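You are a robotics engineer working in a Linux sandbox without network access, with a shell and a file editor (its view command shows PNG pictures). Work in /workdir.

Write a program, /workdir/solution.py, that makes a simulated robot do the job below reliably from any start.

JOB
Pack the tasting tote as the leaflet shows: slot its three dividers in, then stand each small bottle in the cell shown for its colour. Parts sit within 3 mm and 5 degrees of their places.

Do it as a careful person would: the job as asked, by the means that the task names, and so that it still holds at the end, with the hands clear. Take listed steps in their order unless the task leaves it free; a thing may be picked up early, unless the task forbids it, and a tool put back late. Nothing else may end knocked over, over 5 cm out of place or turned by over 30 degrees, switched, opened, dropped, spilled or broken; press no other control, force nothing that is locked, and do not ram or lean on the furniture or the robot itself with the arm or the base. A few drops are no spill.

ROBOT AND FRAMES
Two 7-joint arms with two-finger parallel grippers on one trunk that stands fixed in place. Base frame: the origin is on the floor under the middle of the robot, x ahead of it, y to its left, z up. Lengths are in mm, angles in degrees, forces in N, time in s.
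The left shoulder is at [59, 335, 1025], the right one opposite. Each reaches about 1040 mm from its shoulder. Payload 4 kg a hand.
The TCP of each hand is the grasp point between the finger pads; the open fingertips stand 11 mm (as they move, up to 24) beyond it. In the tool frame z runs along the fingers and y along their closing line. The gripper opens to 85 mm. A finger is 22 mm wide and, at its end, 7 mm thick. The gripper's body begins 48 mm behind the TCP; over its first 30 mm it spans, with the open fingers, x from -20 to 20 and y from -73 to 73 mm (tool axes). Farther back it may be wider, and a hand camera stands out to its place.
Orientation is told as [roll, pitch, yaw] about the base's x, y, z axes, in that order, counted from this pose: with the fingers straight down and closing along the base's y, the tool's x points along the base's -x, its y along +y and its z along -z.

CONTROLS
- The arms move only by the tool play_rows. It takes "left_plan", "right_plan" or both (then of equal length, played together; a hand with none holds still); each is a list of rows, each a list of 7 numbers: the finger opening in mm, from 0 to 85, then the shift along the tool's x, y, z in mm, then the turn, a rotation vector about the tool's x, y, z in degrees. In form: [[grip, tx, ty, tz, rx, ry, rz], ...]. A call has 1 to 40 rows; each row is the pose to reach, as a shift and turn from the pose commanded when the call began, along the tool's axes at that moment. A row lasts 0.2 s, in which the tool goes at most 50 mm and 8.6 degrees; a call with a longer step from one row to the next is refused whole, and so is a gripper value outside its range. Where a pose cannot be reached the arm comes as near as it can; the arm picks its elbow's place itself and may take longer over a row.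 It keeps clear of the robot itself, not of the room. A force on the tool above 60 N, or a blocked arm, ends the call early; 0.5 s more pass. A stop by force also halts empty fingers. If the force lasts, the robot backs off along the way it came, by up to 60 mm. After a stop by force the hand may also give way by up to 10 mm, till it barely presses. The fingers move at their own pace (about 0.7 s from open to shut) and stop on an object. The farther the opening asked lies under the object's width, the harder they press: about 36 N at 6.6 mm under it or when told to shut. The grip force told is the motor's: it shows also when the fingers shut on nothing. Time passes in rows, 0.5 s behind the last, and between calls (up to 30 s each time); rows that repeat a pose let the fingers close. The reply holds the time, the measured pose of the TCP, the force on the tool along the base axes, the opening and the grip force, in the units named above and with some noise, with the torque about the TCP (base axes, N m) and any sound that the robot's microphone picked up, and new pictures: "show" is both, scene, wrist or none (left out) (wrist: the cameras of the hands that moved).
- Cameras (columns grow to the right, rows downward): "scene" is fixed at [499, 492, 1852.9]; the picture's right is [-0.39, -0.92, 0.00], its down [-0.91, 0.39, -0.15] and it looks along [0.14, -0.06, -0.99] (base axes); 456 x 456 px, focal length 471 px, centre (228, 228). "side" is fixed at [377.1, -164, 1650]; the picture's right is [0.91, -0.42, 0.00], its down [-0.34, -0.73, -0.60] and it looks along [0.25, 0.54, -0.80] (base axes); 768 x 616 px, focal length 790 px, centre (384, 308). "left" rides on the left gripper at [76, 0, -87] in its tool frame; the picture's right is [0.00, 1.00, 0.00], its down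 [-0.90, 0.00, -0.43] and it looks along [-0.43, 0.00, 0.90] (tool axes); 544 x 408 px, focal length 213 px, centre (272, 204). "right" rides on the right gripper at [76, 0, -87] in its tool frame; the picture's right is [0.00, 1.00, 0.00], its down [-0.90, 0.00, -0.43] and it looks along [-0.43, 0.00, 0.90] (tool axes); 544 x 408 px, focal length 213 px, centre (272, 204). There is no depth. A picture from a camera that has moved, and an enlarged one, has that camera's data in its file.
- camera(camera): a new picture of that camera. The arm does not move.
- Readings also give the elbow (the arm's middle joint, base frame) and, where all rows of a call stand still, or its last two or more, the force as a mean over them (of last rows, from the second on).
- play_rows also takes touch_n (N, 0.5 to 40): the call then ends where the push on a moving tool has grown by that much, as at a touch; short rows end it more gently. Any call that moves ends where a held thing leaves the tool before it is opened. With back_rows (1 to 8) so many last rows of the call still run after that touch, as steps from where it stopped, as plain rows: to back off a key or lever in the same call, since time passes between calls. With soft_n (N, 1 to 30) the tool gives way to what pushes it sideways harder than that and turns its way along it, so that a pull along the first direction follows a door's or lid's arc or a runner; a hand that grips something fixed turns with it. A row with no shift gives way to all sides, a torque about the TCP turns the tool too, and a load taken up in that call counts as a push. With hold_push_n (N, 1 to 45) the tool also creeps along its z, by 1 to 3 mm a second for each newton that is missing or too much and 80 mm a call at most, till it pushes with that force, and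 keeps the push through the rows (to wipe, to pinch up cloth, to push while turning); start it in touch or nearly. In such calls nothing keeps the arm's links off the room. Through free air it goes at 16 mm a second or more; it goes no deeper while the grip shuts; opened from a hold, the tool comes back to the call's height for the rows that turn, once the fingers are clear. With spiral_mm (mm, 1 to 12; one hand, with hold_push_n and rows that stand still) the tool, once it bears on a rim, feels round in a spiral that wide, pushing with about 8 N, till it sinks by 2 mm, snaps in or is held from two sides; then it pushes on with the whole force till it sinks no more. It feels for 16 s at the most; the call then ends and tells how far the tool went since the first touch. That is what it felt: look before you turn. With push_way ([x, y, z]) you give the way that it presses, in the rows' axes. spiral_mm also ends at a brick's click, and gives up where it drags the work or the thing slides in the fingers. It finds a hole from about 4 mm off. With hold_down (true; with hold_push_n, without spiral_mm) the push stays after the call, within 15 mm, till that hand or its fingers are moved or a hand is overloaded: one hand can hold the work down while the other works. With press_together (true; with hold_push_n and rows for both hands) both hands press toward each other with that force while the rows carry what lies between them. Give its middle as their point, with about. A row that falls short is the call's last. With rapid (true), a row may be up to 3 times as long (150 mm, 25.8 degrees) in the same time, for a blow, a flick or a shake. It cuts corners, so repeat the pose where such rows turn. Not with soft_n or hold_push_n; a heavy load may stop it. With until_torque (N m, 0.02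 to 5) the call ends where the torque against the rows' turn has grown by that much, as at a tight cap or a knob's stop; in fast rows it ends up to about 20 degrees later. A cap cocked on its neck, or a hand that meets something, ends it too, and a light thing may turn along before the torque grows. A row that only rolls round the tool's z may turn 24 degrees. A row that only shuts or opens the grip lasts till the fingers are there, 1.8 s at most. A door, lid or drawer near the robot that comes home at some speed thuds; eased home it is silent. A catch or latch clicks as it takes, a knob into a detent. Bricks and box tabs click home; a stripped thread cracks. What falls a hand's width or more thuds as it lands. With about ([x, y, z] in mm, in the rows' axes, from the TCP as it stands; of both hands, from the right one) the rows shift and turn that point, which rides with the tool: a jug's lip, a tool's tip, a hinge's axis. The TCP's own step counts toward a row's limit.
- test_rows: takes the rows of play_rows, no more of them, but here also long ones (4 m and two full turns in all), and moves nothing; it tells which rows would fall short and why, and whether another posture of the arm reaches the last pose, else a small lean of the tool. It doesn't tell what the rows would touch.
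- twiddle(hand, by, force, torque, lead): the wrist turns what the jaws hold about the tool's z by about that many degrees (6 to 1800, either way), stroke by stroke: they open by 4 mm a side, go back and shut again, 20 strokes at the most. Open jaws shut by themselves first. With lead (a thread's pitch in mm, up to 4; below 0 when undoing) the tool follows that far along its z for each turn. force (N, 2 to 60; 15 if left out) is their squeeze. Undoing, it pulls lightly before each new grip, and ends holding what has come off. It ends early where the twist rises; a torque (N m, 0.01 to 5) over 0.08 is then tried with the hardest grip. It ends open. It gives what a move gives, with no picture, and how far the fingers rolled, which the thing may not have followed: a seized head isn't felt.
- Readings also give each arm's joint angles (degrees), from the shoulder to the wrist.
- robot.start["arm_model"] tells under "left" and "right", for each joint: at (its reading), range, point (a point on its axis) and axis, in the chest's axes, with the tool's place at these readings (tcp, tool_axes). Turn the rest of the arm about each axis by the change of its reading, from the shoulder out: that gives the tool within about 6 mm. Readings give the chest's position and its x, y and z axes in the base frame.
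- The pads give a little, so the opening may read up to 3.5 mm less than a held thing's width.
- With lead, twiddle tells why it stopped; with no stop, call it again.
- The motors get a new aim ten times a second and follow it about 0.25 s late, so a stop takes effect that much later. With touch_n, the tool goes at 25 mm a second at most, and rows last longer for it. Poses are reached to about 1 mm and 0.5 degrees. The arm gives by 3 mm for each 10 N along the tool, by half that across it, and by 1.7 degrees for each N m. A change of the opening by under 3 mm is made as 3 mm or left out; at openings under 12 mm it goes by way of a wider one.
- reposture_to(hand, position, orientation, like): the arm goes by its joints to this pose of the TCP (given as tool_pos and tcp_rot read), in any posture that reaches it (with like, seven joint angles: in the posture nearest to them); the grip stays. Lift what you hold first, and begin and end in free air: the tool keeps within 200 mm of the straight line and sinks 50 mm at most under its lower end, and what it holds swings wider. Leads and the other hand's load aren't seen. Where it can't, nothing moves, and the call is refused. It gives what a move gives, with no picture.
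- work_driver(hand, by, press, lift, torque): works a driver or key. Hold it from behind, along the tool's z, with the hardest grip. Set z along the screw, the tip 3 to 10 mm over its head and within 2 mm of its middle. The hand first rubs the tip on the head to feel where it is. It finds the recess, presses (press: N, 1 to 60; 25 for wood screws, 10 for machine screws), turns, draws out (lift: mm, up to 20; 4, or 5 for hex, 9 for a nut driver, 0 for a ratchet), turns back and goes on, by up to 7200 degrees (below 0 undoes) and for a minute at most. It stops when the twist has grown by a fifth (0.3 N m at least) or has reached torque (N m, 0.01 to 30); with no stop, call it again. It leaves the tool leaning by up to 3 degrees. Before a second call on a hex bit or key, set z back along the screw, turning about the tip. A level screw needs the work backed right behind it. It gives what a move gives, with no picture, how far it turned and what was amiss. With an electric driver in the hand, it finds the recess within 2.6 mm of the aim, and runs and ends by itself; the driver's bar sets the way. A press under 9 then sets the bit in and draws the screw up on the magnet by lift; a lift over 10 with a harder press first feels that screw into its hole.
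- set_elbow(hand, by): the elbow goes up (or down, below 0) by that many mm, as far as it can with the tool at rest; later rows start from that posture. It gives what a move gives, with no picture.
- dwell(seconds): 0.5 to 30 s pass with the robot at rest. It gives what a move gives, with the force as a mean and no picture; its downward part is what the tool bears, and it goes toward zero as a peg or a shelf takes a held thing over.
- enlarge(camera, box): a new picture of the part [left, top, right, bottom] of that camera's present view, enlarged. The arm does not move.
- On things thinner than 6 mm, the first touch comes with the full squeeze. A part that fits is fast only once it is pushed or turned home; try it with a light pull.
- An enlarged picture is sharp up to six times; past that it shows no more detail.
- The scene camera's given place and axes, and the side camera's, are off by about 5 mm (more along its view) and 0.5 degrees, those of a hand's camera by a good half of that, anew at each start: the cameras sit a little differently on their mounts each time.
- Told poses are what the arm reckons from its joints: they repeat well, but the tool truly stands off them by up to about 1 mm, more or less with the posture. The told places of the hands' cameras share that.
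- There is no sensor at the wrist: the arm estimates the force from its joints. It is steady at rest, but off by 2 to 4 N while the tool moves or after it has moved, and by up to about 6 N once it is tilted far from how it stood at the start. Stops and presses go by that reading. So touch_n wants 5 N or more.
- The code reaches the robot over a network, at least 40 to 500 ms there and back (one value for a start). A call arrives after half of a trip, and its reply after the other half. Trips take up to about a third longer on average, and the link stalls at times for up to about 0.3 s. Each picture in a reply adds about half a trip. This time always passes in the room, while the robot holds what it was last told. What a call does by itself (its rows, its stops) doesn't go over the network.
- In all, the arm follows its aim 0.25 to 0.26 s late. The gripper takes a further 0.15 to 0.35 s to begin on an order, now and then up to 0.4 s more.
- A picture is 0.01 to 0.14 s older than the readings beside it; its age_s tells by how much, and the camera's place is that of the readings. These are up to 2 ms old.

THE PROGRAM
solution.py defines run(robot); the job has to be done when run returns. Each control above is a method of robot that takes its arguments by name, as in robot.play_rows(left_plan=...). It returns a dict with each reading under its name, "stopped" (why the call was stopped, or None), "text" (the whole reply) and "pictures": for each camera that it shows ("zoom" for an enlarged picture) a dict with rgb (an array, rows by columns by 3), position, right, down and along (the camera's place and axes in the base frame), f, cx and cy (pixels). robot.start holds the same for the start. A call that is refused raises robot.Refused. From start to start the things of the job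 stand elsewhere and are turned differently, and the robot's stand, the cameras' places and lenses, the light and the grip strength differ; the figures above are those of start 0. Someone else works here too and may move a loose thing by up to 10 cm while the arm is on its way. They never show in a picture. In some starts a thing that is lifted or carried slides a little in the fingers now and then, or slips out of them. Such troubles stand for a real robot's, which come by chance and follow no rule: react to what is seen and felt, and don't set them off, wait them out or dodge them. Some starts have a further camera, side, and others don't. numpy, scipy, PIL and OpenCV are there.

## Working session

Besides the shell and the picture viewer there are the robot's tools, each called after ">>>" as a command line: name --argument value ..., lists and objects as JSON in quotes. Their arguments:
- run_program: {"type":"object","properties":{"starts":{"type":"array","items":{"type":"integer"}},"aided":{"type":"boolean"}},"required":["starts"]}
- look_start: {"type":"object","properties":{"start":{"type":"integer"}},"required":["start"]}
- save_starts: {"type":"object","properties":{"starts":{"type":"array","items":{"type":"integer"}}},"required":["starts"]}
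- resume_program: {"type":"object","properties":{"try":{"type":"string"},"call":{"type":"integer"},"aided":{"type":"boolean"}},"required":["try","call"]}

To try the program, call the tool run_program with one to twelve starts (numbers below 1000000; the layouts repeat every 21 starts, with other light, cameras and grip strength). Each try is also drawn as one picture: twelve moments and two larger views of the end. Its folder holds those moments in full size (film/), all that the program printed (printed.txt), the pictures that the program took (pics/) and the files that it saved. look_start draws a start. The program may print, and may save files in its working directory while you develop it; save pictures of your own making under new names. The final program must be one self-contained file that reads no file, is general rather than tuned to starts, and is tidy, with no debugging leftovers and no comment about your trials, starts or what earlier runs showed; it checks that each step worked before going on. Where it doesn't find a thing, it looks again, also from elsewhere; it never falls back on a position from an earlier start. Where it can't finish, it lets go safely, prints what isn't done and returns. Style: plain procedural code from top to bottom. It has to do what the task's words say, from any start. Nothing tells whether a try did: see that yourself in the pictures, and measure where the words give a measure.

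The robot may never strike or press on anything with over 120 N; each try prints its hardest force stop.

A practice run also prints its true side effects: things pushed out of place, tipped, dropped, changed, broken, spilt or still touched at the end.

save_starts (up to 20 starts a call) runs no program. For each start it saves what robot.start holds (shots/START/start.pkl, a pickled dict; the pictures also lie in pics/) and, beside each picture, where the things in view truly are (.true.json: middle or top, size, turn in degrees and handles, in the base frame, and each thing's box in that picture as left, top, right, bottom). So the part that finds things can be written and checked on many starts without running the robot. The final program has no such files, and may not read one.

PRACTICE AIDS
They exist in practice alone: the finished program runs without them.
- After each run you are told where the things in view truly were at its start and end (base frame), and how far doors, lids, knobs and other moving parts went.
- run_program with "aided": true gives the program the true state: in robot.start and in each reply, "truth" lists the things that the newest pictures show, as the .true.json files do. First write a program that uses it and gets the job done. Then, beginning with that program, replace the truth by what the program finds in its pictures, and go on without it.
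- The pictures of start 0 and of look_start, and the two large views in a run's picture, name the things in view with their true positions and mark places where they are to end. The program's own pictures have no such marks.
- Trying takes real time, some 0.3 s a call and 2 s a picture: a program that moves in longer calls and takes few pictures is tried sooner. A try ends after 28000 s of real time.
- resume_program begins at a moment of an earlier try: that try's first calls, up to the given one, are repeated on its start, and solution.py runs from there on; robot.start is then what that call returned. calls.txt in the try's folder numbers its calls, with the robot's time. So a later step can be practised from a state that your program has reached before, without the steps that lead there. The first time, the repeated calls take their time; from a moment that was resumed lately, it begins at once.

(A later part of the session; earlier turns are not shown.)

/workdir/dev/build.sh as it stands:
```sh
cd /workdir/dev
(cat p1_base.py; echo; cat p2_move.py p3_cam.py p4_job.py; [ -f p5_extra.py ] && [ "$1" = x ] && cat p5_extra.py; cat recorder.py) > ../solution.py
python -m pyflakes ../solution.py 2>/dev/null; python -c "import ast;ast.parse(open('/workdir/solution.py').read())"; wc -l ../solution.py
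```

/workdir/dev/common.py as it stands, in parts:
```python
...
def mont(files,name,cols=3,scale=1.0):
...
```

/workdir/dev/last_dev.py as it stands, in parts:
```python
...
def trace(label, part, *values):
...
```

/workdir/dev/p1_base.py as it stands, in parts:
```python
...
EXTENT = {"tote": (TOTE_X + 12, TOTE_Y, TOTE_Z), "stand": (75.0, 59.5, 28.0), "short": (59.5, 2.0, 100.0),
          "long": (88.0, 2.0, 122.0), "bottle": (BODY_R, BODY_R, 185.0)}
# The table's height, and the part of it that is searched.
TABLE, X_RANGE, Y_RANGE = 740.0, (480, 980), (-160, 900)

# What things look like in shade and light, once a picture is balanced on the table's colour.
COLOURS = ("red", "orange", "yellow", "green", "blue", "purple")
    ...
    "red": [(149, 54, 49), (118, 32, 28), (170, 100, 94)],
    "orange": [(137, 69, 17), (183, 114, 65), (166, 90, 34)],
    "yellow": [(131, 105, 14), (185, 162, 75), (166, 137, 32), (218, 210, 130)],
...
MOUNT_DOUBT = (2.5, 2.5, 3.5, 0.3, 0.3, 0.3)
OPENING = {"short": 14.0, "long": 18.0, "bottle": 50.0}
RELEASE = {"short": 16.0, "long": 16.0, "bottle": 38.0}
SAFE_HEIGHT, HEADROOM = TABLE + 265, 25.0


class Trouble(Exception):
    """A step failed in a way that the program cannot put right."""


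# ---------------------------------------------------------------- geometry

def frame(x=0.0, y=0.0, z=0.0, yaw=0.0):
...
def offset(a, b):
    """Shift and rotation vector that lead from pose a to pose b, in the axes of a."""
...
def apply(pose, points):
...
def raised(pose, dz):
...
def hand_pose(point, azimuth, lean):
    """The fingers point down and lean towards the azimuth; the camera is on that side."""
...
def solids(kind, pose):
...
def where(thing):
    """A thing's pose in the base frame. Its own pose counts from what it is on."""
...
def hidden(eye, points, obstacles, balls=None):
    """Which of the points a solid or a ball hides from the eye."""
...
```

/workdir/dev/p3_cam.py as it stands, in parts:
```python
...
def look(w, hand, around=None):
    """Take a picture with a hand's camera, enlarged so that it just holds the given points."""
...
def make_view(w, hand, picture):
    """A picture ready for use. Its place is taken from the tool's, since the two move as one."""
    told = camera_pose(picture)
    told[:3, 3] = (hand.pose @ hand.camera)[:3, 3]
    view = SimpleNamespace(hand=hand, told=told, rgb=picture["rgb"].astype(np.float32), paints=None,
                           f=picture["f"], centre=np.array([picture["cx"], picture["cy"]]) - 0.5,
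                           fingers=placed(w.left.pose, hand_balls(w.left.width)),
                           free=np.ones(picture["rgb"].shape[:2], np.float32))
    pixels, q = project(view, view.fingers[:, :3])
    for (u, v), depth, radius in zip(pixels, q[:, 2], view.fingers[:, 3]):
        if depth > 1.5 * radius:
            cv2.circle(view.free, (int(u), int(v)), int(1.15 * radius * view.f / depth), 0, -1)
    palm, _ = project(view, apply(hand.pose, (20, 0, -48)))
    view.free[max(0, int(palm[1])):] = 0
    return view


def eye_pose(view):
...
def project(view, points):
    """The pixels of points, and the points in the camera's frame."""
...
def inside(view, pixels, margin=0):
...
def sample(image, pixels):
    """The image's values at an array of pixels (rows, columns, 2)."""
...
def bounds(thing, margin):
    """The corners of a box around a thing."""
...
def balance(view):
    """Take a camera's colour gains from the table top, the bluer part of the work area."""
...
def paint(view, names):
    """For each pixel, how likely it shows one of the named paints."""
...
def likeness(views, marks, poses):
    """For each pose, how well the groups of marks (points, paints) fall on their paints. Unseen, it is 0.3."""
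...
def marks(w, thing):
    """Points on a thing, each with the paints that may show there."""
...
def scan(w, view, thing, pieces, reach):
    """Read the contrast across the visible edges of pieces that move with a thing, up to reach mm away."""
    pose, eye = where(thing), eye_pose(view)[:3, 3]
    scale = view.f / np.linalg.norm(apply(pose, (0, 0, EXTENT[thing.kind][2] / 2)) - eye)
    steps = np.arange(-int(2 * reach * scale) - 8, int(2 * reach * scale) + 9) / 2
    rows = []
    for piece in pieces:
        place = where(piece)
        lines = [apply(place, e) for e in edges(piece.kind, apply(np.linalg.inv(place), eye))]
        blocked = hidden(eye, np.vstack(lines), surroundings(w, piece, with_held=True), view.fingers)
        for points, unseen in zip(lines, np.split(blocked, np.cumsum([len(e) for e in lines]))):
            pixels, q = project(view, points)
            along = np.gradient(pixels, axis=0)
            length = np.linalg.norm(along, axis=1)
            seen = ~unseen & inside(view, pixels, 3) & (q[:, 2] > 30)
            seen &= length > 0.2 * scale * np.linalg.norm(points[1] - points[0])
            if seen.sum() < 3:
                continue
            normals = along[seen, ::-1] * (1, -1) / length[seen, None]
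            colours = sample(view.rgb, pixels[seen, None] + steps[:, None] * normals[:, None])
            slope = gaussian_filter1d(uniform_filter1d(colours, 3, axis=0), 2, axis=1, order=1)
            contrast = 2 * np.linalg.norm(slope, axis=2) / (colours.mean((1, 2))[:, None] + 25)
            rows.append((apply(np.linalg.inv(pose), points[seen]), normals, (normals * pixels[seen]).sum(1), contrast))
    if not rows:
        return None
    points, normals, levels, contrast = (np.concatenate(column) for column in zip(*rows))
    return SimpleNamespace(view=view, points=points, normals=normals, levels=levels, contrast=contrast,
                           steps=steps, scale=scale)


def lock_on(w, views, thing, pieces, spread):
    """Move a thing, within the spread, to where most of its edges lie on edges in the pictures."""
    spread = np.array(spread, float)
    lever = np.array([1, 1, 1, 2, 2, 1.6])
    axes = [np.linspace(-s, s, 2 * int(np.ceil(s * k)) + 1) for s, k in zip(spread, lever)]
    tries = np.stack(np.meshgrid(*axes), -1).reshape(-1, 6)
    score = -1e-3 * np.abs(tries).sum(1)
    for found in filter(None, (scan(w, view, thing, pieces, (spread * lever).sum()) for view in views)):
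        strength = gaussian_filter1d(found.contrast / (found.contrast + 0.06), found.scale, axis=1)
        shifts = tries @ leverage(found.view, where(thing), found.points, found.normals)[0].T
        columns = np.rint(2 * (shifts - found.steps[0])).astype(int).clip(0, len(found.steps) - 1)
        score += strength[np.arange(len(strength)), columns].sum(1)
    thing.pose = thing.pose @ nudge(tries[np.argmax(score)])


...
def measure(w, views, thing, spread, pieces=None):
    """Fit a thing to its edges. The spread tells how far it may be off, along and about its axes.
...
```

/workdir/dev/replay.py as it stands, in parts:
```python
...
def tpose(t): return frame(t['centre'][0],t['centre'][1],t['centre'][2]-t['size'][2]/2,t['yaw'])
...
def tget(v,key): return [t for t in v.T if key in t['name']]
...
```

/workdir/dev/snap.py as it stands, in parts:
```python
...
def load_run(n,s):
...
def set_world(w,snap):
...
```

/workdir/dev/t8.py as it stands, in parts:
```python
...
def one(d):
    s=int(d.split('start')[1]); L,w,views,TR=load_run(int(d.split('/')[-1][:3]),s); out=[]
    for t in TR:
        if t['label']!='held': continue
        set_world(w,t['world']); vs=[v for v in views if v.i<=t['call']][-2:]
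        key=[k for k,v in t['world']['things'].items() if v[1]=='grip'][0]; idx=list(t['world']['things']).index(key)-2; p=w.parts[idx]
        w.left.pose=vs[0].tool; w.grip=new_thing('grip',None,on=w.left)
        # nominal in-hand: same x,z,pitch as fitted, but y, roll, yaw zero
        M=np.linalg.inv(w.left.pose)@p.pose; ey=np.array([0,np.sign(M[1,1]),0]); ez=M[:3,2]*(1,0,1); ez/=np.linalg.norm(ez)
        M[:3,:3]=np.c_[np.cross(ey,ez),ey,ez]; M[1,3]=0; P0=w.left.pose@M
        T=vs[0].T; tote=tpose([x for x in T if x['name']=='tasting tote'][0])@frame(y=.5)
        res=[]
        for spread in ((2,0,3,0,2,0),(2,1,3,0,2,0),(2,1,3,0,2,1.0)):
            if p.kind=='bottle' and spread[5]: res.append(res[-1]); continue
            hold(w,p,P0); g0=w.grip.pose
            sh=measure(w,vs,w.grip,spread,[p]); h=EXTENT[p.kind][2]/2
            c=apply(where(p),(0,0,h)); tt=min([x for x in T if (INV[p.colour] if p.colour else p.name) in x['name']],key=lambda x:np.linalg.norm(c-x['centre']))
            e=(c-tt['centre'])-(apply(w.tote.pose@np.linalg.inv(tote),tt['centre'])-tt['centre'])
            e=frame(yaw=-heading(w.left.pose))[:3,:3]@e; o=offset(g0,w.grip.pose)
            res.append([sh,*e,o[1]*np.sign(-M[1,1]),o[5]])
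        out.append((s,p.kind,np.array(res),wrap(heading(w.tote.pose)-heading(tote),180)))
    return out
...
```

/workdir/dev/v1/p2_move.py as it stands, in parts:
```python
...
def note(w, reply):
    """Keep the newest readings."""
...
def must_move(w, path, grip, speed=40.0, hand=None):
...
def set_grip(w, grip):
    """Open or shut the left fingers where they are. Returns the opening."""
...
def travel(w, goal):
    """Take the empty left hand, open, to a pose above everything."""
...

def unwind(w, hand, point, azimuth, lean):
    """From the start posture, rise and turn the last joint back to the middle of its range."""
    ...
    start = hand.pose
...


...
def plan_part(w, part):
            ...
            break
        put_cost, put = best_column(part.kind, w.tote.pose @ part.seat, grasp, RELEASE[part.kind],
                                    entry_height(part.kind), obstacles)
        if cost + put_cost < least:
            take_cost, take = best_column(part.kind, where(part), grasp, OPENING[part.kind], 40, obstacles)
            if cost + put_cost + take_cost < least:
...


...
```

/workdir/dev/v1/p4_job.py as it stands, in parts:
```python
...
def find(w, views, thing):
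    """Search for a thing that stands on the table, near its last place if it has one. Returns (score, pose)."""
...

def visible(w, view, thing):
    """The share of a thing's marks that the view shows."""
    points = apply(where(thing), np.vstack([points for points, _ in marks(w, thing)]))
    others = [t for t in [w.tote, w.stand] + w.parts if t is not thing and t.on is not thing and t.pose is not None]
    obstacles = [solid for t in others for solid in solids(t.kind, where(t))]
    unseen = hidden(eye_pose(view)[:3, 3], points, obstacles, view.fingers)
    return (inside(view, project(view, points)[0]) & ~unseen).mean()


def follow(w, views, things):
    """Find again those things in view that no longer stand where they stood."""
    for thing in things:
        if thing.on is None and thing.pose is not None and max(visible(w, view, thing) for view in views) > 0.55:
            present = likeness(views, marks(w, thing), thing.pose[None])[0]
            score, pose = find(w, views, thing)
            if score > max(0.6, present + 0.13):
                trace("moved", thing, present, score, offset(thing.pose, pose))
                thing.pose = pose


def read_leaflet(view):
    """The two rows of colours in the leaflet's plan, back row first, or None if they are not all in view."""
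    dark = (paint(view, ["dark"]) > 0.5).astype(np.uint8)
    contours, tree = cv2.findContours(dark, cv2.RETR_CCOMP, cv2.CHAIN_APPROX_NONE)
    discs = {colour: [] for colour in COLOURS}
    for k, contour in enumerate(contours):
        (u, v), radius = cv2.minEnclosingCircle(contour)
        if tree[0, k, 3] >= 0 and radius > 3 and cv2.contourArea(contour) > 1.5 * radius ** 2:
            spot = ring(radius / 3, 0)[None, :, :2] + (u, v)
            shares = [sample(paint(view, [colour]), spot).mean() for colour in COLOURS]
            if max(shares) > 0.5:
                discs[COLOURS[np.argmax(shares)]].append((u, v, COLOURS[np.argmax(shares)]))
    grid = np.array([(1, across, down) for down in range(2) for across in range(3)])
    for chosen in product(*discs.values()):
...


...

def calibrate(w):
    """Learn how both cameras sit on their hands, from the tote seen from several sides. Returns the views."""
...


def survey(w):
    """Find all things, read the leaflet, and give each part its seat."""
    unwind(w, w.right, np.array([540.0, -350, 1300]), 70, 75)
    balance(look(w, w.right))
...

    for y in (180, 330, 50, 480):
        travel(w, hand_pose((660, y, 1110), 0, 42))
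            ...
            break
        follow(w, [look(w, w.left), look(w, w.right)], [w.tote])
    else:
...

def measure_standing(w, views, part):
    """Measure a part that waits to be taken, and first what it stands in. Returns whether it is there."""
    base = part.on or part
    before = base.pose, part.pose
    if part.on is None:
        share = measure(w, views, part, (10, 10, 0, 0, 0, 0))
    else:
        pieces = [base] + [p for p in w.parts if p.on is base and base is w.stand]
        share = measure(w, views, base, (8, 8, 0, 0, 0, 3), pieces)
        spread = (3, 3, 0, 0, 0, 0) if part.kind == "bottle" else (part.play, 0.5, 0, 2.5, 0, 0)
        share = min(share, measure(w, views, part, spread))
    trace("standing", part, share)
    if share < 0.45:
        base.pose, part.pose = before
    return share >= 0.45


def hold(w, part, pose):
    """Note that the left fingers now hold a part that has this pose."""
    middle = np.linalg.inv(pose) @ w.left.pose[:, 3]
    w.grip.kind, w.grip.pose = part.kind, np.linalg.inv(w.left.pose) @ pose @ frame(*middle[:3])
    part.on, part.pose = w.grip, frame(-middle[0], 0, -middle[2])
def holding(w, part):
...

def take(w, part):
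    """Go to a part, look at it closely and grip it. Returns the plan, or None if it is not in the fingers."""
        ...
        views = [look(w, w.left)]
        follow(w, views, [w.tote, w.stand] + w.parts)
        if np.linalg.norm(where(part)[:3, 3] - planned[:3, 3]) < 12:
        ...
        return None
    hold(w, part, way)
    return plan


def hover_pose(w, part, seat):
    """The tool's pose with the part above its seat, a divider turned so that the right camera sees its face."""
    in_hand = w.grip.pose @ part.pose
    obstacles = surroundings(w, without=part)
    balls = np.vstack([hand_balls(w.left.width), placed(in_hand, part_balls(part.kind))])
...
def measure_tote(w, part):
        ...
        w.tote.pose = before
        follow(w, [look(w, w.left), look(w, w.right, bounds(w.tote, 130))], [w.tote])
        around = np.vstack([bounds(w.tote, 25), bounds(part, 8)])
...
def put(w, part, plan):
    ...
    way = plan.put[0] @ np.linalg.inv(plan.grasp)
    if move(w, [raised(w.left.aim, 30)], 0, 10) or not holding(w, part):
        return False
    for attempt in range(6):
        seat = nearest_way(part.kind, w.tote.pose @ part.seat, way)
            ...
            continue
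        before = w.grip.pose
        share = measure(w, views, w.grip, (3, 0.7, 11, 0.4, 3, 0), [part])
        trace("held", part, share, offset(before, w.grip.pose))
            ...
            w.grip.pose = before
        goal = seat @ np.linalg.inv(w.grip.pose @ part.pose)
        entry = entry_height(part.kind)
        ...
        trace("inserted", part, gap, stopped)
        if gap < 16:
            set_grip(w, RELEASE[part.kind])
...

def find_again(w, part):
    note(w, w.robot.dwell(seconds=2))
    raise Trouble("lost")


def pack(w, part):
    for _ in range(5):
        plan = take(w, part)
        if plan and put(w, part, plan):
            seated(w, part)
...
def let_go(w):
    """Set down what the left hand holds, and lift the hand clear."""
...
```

```bash
cd /workdir/dev; cat > t10.py <<'EOF'
from snap import *
ims=[]
for s in (47,44,51):
    L,w,views,TR=load_run(12,s); set_world(w,TR[0]['world'])
    vs=[v for v in views if 'survey' in v.tag.split('<')[:3] and 'calibrate' not in v.tag and v.full][:4]
    for v in vs:
        P=tpose(tget(v,'rosehip')[0]); c=project(v,apply(P,(0,0,130)))[0].astype(int); x0,y0=np.clip(c-40,0,(464,328))
        im=(v.rgb*v.hand.gain).clip(0,255)[y0:y0+80,x0:x0+80]; pm=paint(v,['orange'])[y0:y0+80,x0:x0+80]
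        ims.append(np.hstack([im,pm[...,None].repeat(3,2)*255]).astype(np.uint8))
        print(s,v.hand.gain.round(2),(sample(v.rgb,project(v,apply(P,[(0,0,185),(0,0,165)]))[0][None])[0]*v.hand.gain).round().tolist())
mont(ims,'m.png',4,2.5)
EOF
python t10.py
```

```text
47 [0.91 0.94 0.93] [[224.0, 140.0, 72.0], [136.0, 69.0, 20.0]]
47 [0.67 0.67 0.65] [[171.0, 128.0, 53.0], [171.0, 101.0, 28.0]]
47 [0.67 0.67 0.65] [[170.0, 154.0, 110.0], [170.0, 153.0, 110.0]]
47 [0.67 0.67 0.65] [[171.0, 135.0, 83.0], [140.0, 82.0, 38.0]]
44 [0.91 0.92 0.9 ] [[232.0, 168.0, 113.0], [172.0, 109.0, 66.0]]
44 [1.07 1.03 0.99] [[129.0, 125.0, 114.0], [108.0, 115.0, 120.0]]
44 [1.07 1.03 0.99] [[228.0, 123.0, 37.0], [179.0, 89.0, 19.0]]
44 [1.07 1.03 0.99] [[34.0, 32.0, 30.0], [36.0, 33.0, 30.0]]
51 [0.81 0.78 0.75] [[205.0, 134.0, 61.0], [128.0, 65.0, 19.0]]
51 [0.96 0.89 0.83] [[208.0, 125.0, 51.0], [174.0, 90.0, 24.0]]
51 [0.96 0.89 0.83] [[219.0, 136.0, 76.0], [222.0, 139.0, 79.0]]
51 [0.96 0.89 0.83] [[202.0, 142.0, 95.0], [205.0, 145.0, 97.0]]
```

View /workdir/dev/m.png

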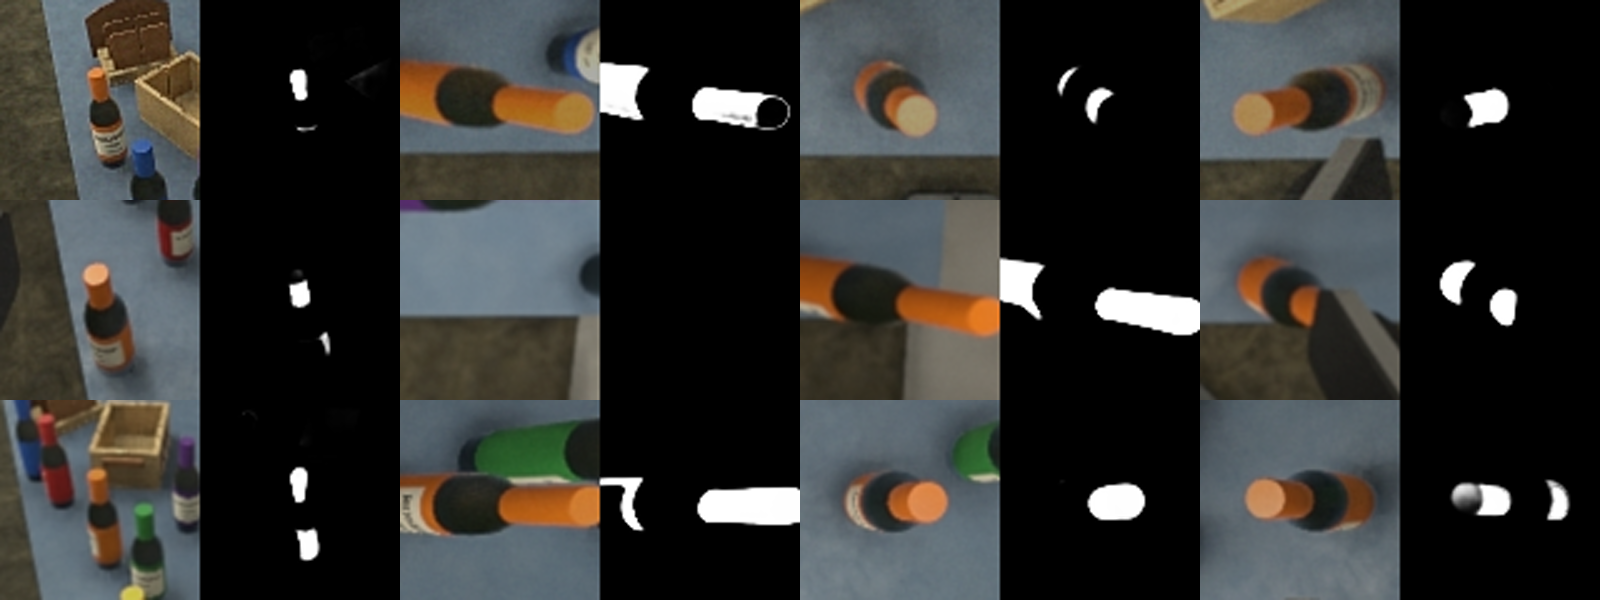

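```bash
cd /workdir/dev; python - <<'EOF'
def sub(f,a,b,cnt=1):
    s=open(f).read(); assert s.count(a)>=1,(f,a); open(f,'w').write(s.replace(a,b,cnt))
def cut(f,a,b,new=''):
    s=open(f).read(); i=s.index(a); j=s.index(b,i); open(f,'w').write(s[:i]+new+s[j:])
sub('p1_base.py','(183, 114, 65), (166, 90, 34)]','(183, 114, 65), (166, 90, 34), (225, 155, 100)]')
cut('p1_base.py','OPENING =','SAFE_HEIGHT','OPENING = {"short": 14.0, "long": 18.0, "bottle": 40.0, "tote": 24.0}\n')
sub('p1_base.py','''SAFE_HEIGHT, HEADROOM = TABLE + 265, 25.0
''','''SAFE_HEIGHT, HEADROOM = TABLE + 265, 25.0
READY = {"right": ([540, -350, 1300], [0, 75, -110], [-45, 24, -11, 71, -69, 103, 99]),
         "left": ([560, 600, 1150], [0, 20, 180], [-37, 23, -5, 62, -9, 79, 34])}
LOOKOUTS = [[(560, 600, 20), (560, 330, 22), (560, 60, 25)], [(650, 150, 35), (520, 400, 10), (600, 680, 30)]]
''')
cut('p2_move.py','def unwind','# ------','''def get_ready(w, hand):
    """Lift a hand and take the arm to its working posture."""
    must_move(w, [raised(hand.aim, max(0, SAFE_HEIGHT + 95 - hand.aim[2, 3]))], 85, hand=hand)
    position, orientation, joints = READY[hand.name]
    note(w, w.robot.reposture_to(hand=hand.name, position=position, orientation=orientation, like=joints))
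    hand.aim = hand.pose


''')
sub('p2_move.py','RELEASE[part.kind]','OPENING[part.kind]')
sub('p3_cam.py','free=np.ones(picture["rgb"].shape[:2], np.float32))','free=(picture["rgb"].max(2) < 252).astype(np.float32))')
sub('p3_cam.py','''    scale = view.f / np.linalg.norm(apply(pose, (0, 0, EXTENT[thing.kind][2] / 2)) - eye)''','''    scale = view.f / np.linalg.norm(bounds(pieces[0], 0).mean(0) - eye)''')
sub('p3_cam.py','2 * int(np.ceil(s * k)) + 1) for s, k in zip(spread, lever)]','2 * int(s * k) + 1) * (s * k >= 1) for s, k in zip(spread, lever)]')
f='p4_job.py'
cut(f,'def visible','def read_leaflet','''def visible(w, view, thing):
    """The share of a thing's most telling marks that the view shows."""
    points = apply(where(thing), marks(w, thing)[0][0])
    others = [t for t in [w.tote, w.stand] + w.parts if t is not thing and t.on is not thing and t.pose is not None]
    obstacles = [solid for t in others for solid in solids(t.kind, where(t))]
    unseen = hidden(eye_pose(view)[:3, 3], points, obstacles, view.fingers)
    return (inside(view, project(view, points)[0]) & ~unseen).mean()


def follow(w, views):
    """Find again whatever no longer stands on the table where it stood."""
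    views = views + [look(w, w.right, WORK_AREA)]
    for thing in [w.tote, w.stand] + w.parts:
        if thing.on is None and thing.pose is not None and max(visible(w, view, thing) for view in views) > 0.55:
            present = likeness(views, marks(w, thing), thing.pose[None])[0]
            if present < 0.7:
                score, pose = find(w, views, thing)
                trace("follow", thing, present, score, offset(thing.pose, pose))
                if score > max(0.62, present + 0.15):
                    trace("moved", thing, present, score, offset(thing.pose, pose))
                    thing.pose = pose


def look_round(w, lookouts):
    """Pictures of the whole table, from the left hand at each lookout (x, y, lean)."""
    views = []
    for x, y, lean in lookouts:
        travel(w, hand_pose((x, y, 1150), 0, lean))
        views.append(look(w, w.left))
    return views


''')
sub('p1_base.py','(480, 980), (-160, 900)\n','(480, 980), (-160, 900)\nWORK_AREA = list(product(X_RANGE, Y_RANGE, (TABLE, TABLE + 190)))\n')
cut(f,'    unwind(w, w.right','    for y in (180','''    views = []
    for hand in (w.right, w.left):
        get_ready(w, hand)
    missing = [w.tote, w.stand] + [part for part in w.parts if part.kind == "bottle"]
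    for lookouts in LOOKOUTS:
        views += look_round(w, lookouts) + [look(w, w.right, WORK_AREA)]
        for view in views[1], views[3]:
            balance(view)
        for thing in missing:
            score, pose = find(w, views, thing)
            thing.pose = pose if score > 0.58 else None
            trace("found", thing, score)
        missing = [thing for thing in missing if thing.pose is None]
        if not missing:
            break
    else:
        raise Trouble("not found: " + ", ".join(thing.name for thing in missing))

''')
sub(f,'follow(w, [look(w, w.left), look(w, w.right)], [w.tote])','follow(w, look_round(w, LOOKOUTS[0]))')
cut(f,'def measure_standing','def hold(','''def measure_standing(w, views, part):
    """Measure a part that waits to be taken, and first what it stands in. Returns whether it is there."""
    base = part.on or part
    before = base.pose
    pieces = [base] + [p for p in w.parts if p.on is base is w.stand]
    share = measure(w, views, base, (8, 8, 0, 0, 0, 3) if part.on else (10, 10, 0, 0, 0, 0), pieces)
    trace("standing", part, share)
    if share < 0.45:
        base.pose = before
        return False
    if part.on:
        before = part.pose
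        if measure(w, views, part, (3, 3, 0, 0, 0, 0) if part.kind == "bottle" else (1, 0.5, 0, 2.5, 0, 0)) < 0.6:
            part.pose = before
    return True


''')
sub(f,'follow(w, views, [w.tote, w.stand] + w.parts)','follow(w, views)')
sub(f,'follow(w, [look(w, w.left), look(w, w.right, bounds(w.tote, 130))], [w.tote])','follow(w, [look(w, w.left)])')
sub(f,'''    hold(w, part, way)
    return plan
''','''    hold(w, part, way)
    gripped = w.left.aim
    if move(w, [raised(gripped, 30)], 0, 10) or not holding(w, part):
        return None
    if measure_held(w, [look(w, hand, bounds(part, 20)) for hand in (w.left, w.right)], part) > 12:
        return None
    return plan
''')
sub(f,'def take(w, part):','''def measure_held(w, views, part):
    """Measure how a part hangs in the fingers. Returns how far it has slid down since last seen."""
    spread = (3, 1.5, 6, 0, 3, 0 if part.kind == "bottle" else 0.6)
    before = best = w.grip.pose
    most = 0.45
    for slide in (0, 11, 22):
        w.grip.pose = before @ frame(z=-slide)
        share = measure(w, views, w.grip, spread, [part])
        if abs(offset(before, w.grip.pose)[4]) > 2.5:
            share = measure(w, views, w.grip, spread, [part])
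        if share > most:
            best, most = w.grip.pose, share + 0.05
        if share > 0.7:
            break
    w.grip.pose = best
    trace("held", part, most - 0.05, offset(before, best))
    return -offset(before, best)[2]


def take(w, part):''')
sub(f,'''    if move(w, [raised(w.left.aim, 30)], 0, 10) or not holding(w, part):
        return False
    for attempt''','''    for attempt''')
cut(f,'''        before = w.grip.pose
        share = measure(w, views, w.grip, (3, 0.7''','        goal = seat @','        measure_held(w, views, part)\n')
sub(f,'RELEASE','OPENING',9)
sub(f,'if gap < 16:','if gap < 9:')
sub(f,'''    middle = np.linalg.inv(pose) @ w.left.pose[:, 3]
    w.grip.kind, w.grip.pose = part.kind, np''','''    middle = np.linalg.inv(pose) @ w.left.pose[:, 3]
    w.grip.pose = np''')
cut(f,'def find_again','def pack','''def find_again(w, part):
    let_go(w)
    part.on = part.pose = None
    follow(w, look_round(w, LOOKOUTS[0]))
    look_round(w, LOOKOUTS[1])
    raise Trouble("lost")


''')
EOF
cat > p5_extra.py <<'EOF'


import zlib as _zlib
_SEED = {}
_real_move = move
def move(w, path, grip, speed=40.0, hand=None, **options):
    import inspect
    caller = inspect.stack(0)[1]
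    if caller.function == 'put' and speed == 35:
        if not _SEED:
            rng = np.random.default_rng(_zlib.crc32(w.robot.start['pictures']['scene']['rgb'].tobytes()))
            _SEED.update(n=int(rng.choice(DROP_PARTS)), t=rng.uniform(0.1, 1.35))
        part = caller.frame.f_locals['part']
        if w.parts[_SEED['n']] is part and 'done' not in _SEED:
            _SEED['done'] = 1
            k = int(_SEED['t'] * len(path))
            trace('DROP', part, _SEED['t'])
            if k >= len(path):
                _real_move(w, path, grip, speed)
                _real_move(w, [w.left.aim], w.left.width + 6, speed)
            else:
                real = w.robot
                class P:
                    def play_rows(s, left_plan):
                        j = max(0, int(_SEED['t'] * (len(left_plan) - 2)) - 1)
                        return real.play_rows(left_plan=[[w.left.width + 6 if i >= j else 0.0] + r[1:] for i, r in enumerate(left_plan)])
                w.robot = P()
                try: _real_move(w, path, grip, speed)
                finally: w.robot = real
            set_grip(w, 0)
            return None
    return _real_move(w, path, grip, speed, hand, **options)
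DROP_PARTS = [0, 0, 1, 1, 2, 2]
EOF
sh build.sh; sed -i 's/(2,0,3,0,2,0),(2,1,3,0,2,0),(2,1,3,0,2,1.0)/(2,0,3,0,2,0),(3,1.5,6,0,3,0),(3,1.5,6,0,3,.6)/' t8.py; time python t8.py | head -16; python t9.py | tail -13 | cut -c1-150
```

```text
1220 ../solution.py
('bottle',) 39
[[ 0.8   0.31 -0.02  0.02  0.    0.  ]
 [ 0.83  0.39  0.27 -0.13  0.28 -0.  ]
 [ 0.83  0.39  0.27 -0.13  0.28 -0.  ]]
[[0.06 0.53 0.76 0.53 0.   0.  ]
 [0.05 0.51 0.71 0.57 0.77 0.  ]
 [0.05 0.51 0.71 0.57 0.77 0.  ]]
('short', 'long') 36
[[ 0.64 -0.11 -0.15 -0.09 -0.    0.  ]
 [ 0.73  0.06  0.13 -0.27  0.29  0.  ]
 [ 0.75  0.08  0.11 -0.26  0.27  0.06]]
[[0.08 0.71 0.73 0.76 0.   0.  ]
 [0.06 0.76 0.59 0.84 0.83 0.  ]
 [0.07 0.75 0.57 0.83 0.87 0.27]]
42 tote yaw err -0.16 held yaw [0.22 0.26 0.4 ] held y [-0.2 -0.2  0.  -0.2 -0.1 -0.3 -0.2] ey0 -0.2
43 tote yaw err 0.03 held yaw [-0.1  -0.08  0.44  0.09] held y [0.2 0.2 0.3 0.3 0.2 0.4 0.5 0.7] ey0 -0.0
42  tot 0.69/3 div 0.78/2 pur 0.88/5(0.38) red 0.90/4(0.39) gre 0.92/5(0.38) yel 0.88/2(0.43) ora 0.78/8(0.39) blu 0.89/2(0.44)
43  tot 0.70/6 div 0.70/6 pur 0.76/2(0.39) gre 0.93/1(0.40) red 0.90/4(0.43) yel 0.90/0(0.36) blu 0.86/2(0.45) ora 0.87/5(0.44)
50  tot 0.74/6 div 0.79/6 pur 0.88/2(0.35) gre 0.93/7(0.53) red 0.93/7(0.44) yel 0.93/6(0.45) blu 0.89/4(0.45) ora 0.92/5(0.32)
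51  tot 0.72/3 div 0.76/2 red 0.93/3(0.47) gre 0.90/2(0.41) pur 0.93/4(0.31) ora 0.80/3(0.37) blu 0.84/4(0.44) yel 0.86/3(0.38)
54  tot 0.77/3 div 0.74/0 red 0.90/5(0.42) gre 0.93/3(0.41) pur 0.92/4(0.45) ora 0.84/3(0.46) blu 0.90/2(0.44) yel 0.90/1(0.43)
56  tot 0.79/2 div 0.84/2 red 0.94/8(0.42) gre 0.93/6(0.45) pur 0.89/4(0.43) ora 0.88/6(0.39) blu 0.90/4(0.45) yel 0.90/5(0.36)
44  tot 0.67/3 div 0.76/1 pur 0.82/2(0.40) gre 0.91/3(0.34) red 0.90/3(0.41) yel 0.90/3(0.36) blu 0.81/1(0.41) ora 0.75/6(0.37)
46  tot 0.78/3 div 0.78/7 pur 0.78/5(0.40) gre 0.90/5(0.31) red 0.88/3(0.36) yel 0.84/4(0.36) blu 0.89/2(0.30) ora 0.86/4(0.30)
47  tot 0.68/4 div 0.80/3 pur 0.88/1(0.33) gre 0.93/2(0.38) red 0.92/6(0.35) yel 0.85/4(0.34) blu 0.84/2(0.40) ora 0.76/3(0.27)
49  tot 0.78/3 div 0.79/1 pur 0.92/4(0.40) gre 0.95/5(0.41) red 0.91/8(0.41) yel 0.91/7(0.47) blu 0.89/3(0.46) ora 0.90/4(0.33)
53  tot 0.74/2 div 0.80/6 red 0.90/5(0.53) gre 0.92/8(0.46) pur 0.90/2(0.38) ora 0.83/7(0.39) blu 0.90/5(0.34) yel 0.89/4(0.57)
40 [1.   0.89 0.05 0.08] [0.   0.06 0.73 0.84] [ 1.    0.74 -1.67 -2.13] [1.   0.98 1.23 1.34]
40 [0.   0.75 0.61 0.12] [0.   0.09 0.68 0.8 ] [ 0.    0.55 -0.9  -1.22] [0.   0.95 1.67 1.78]
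real	0m12.162s
user	0m22.097s
sys	0m1.734s
```

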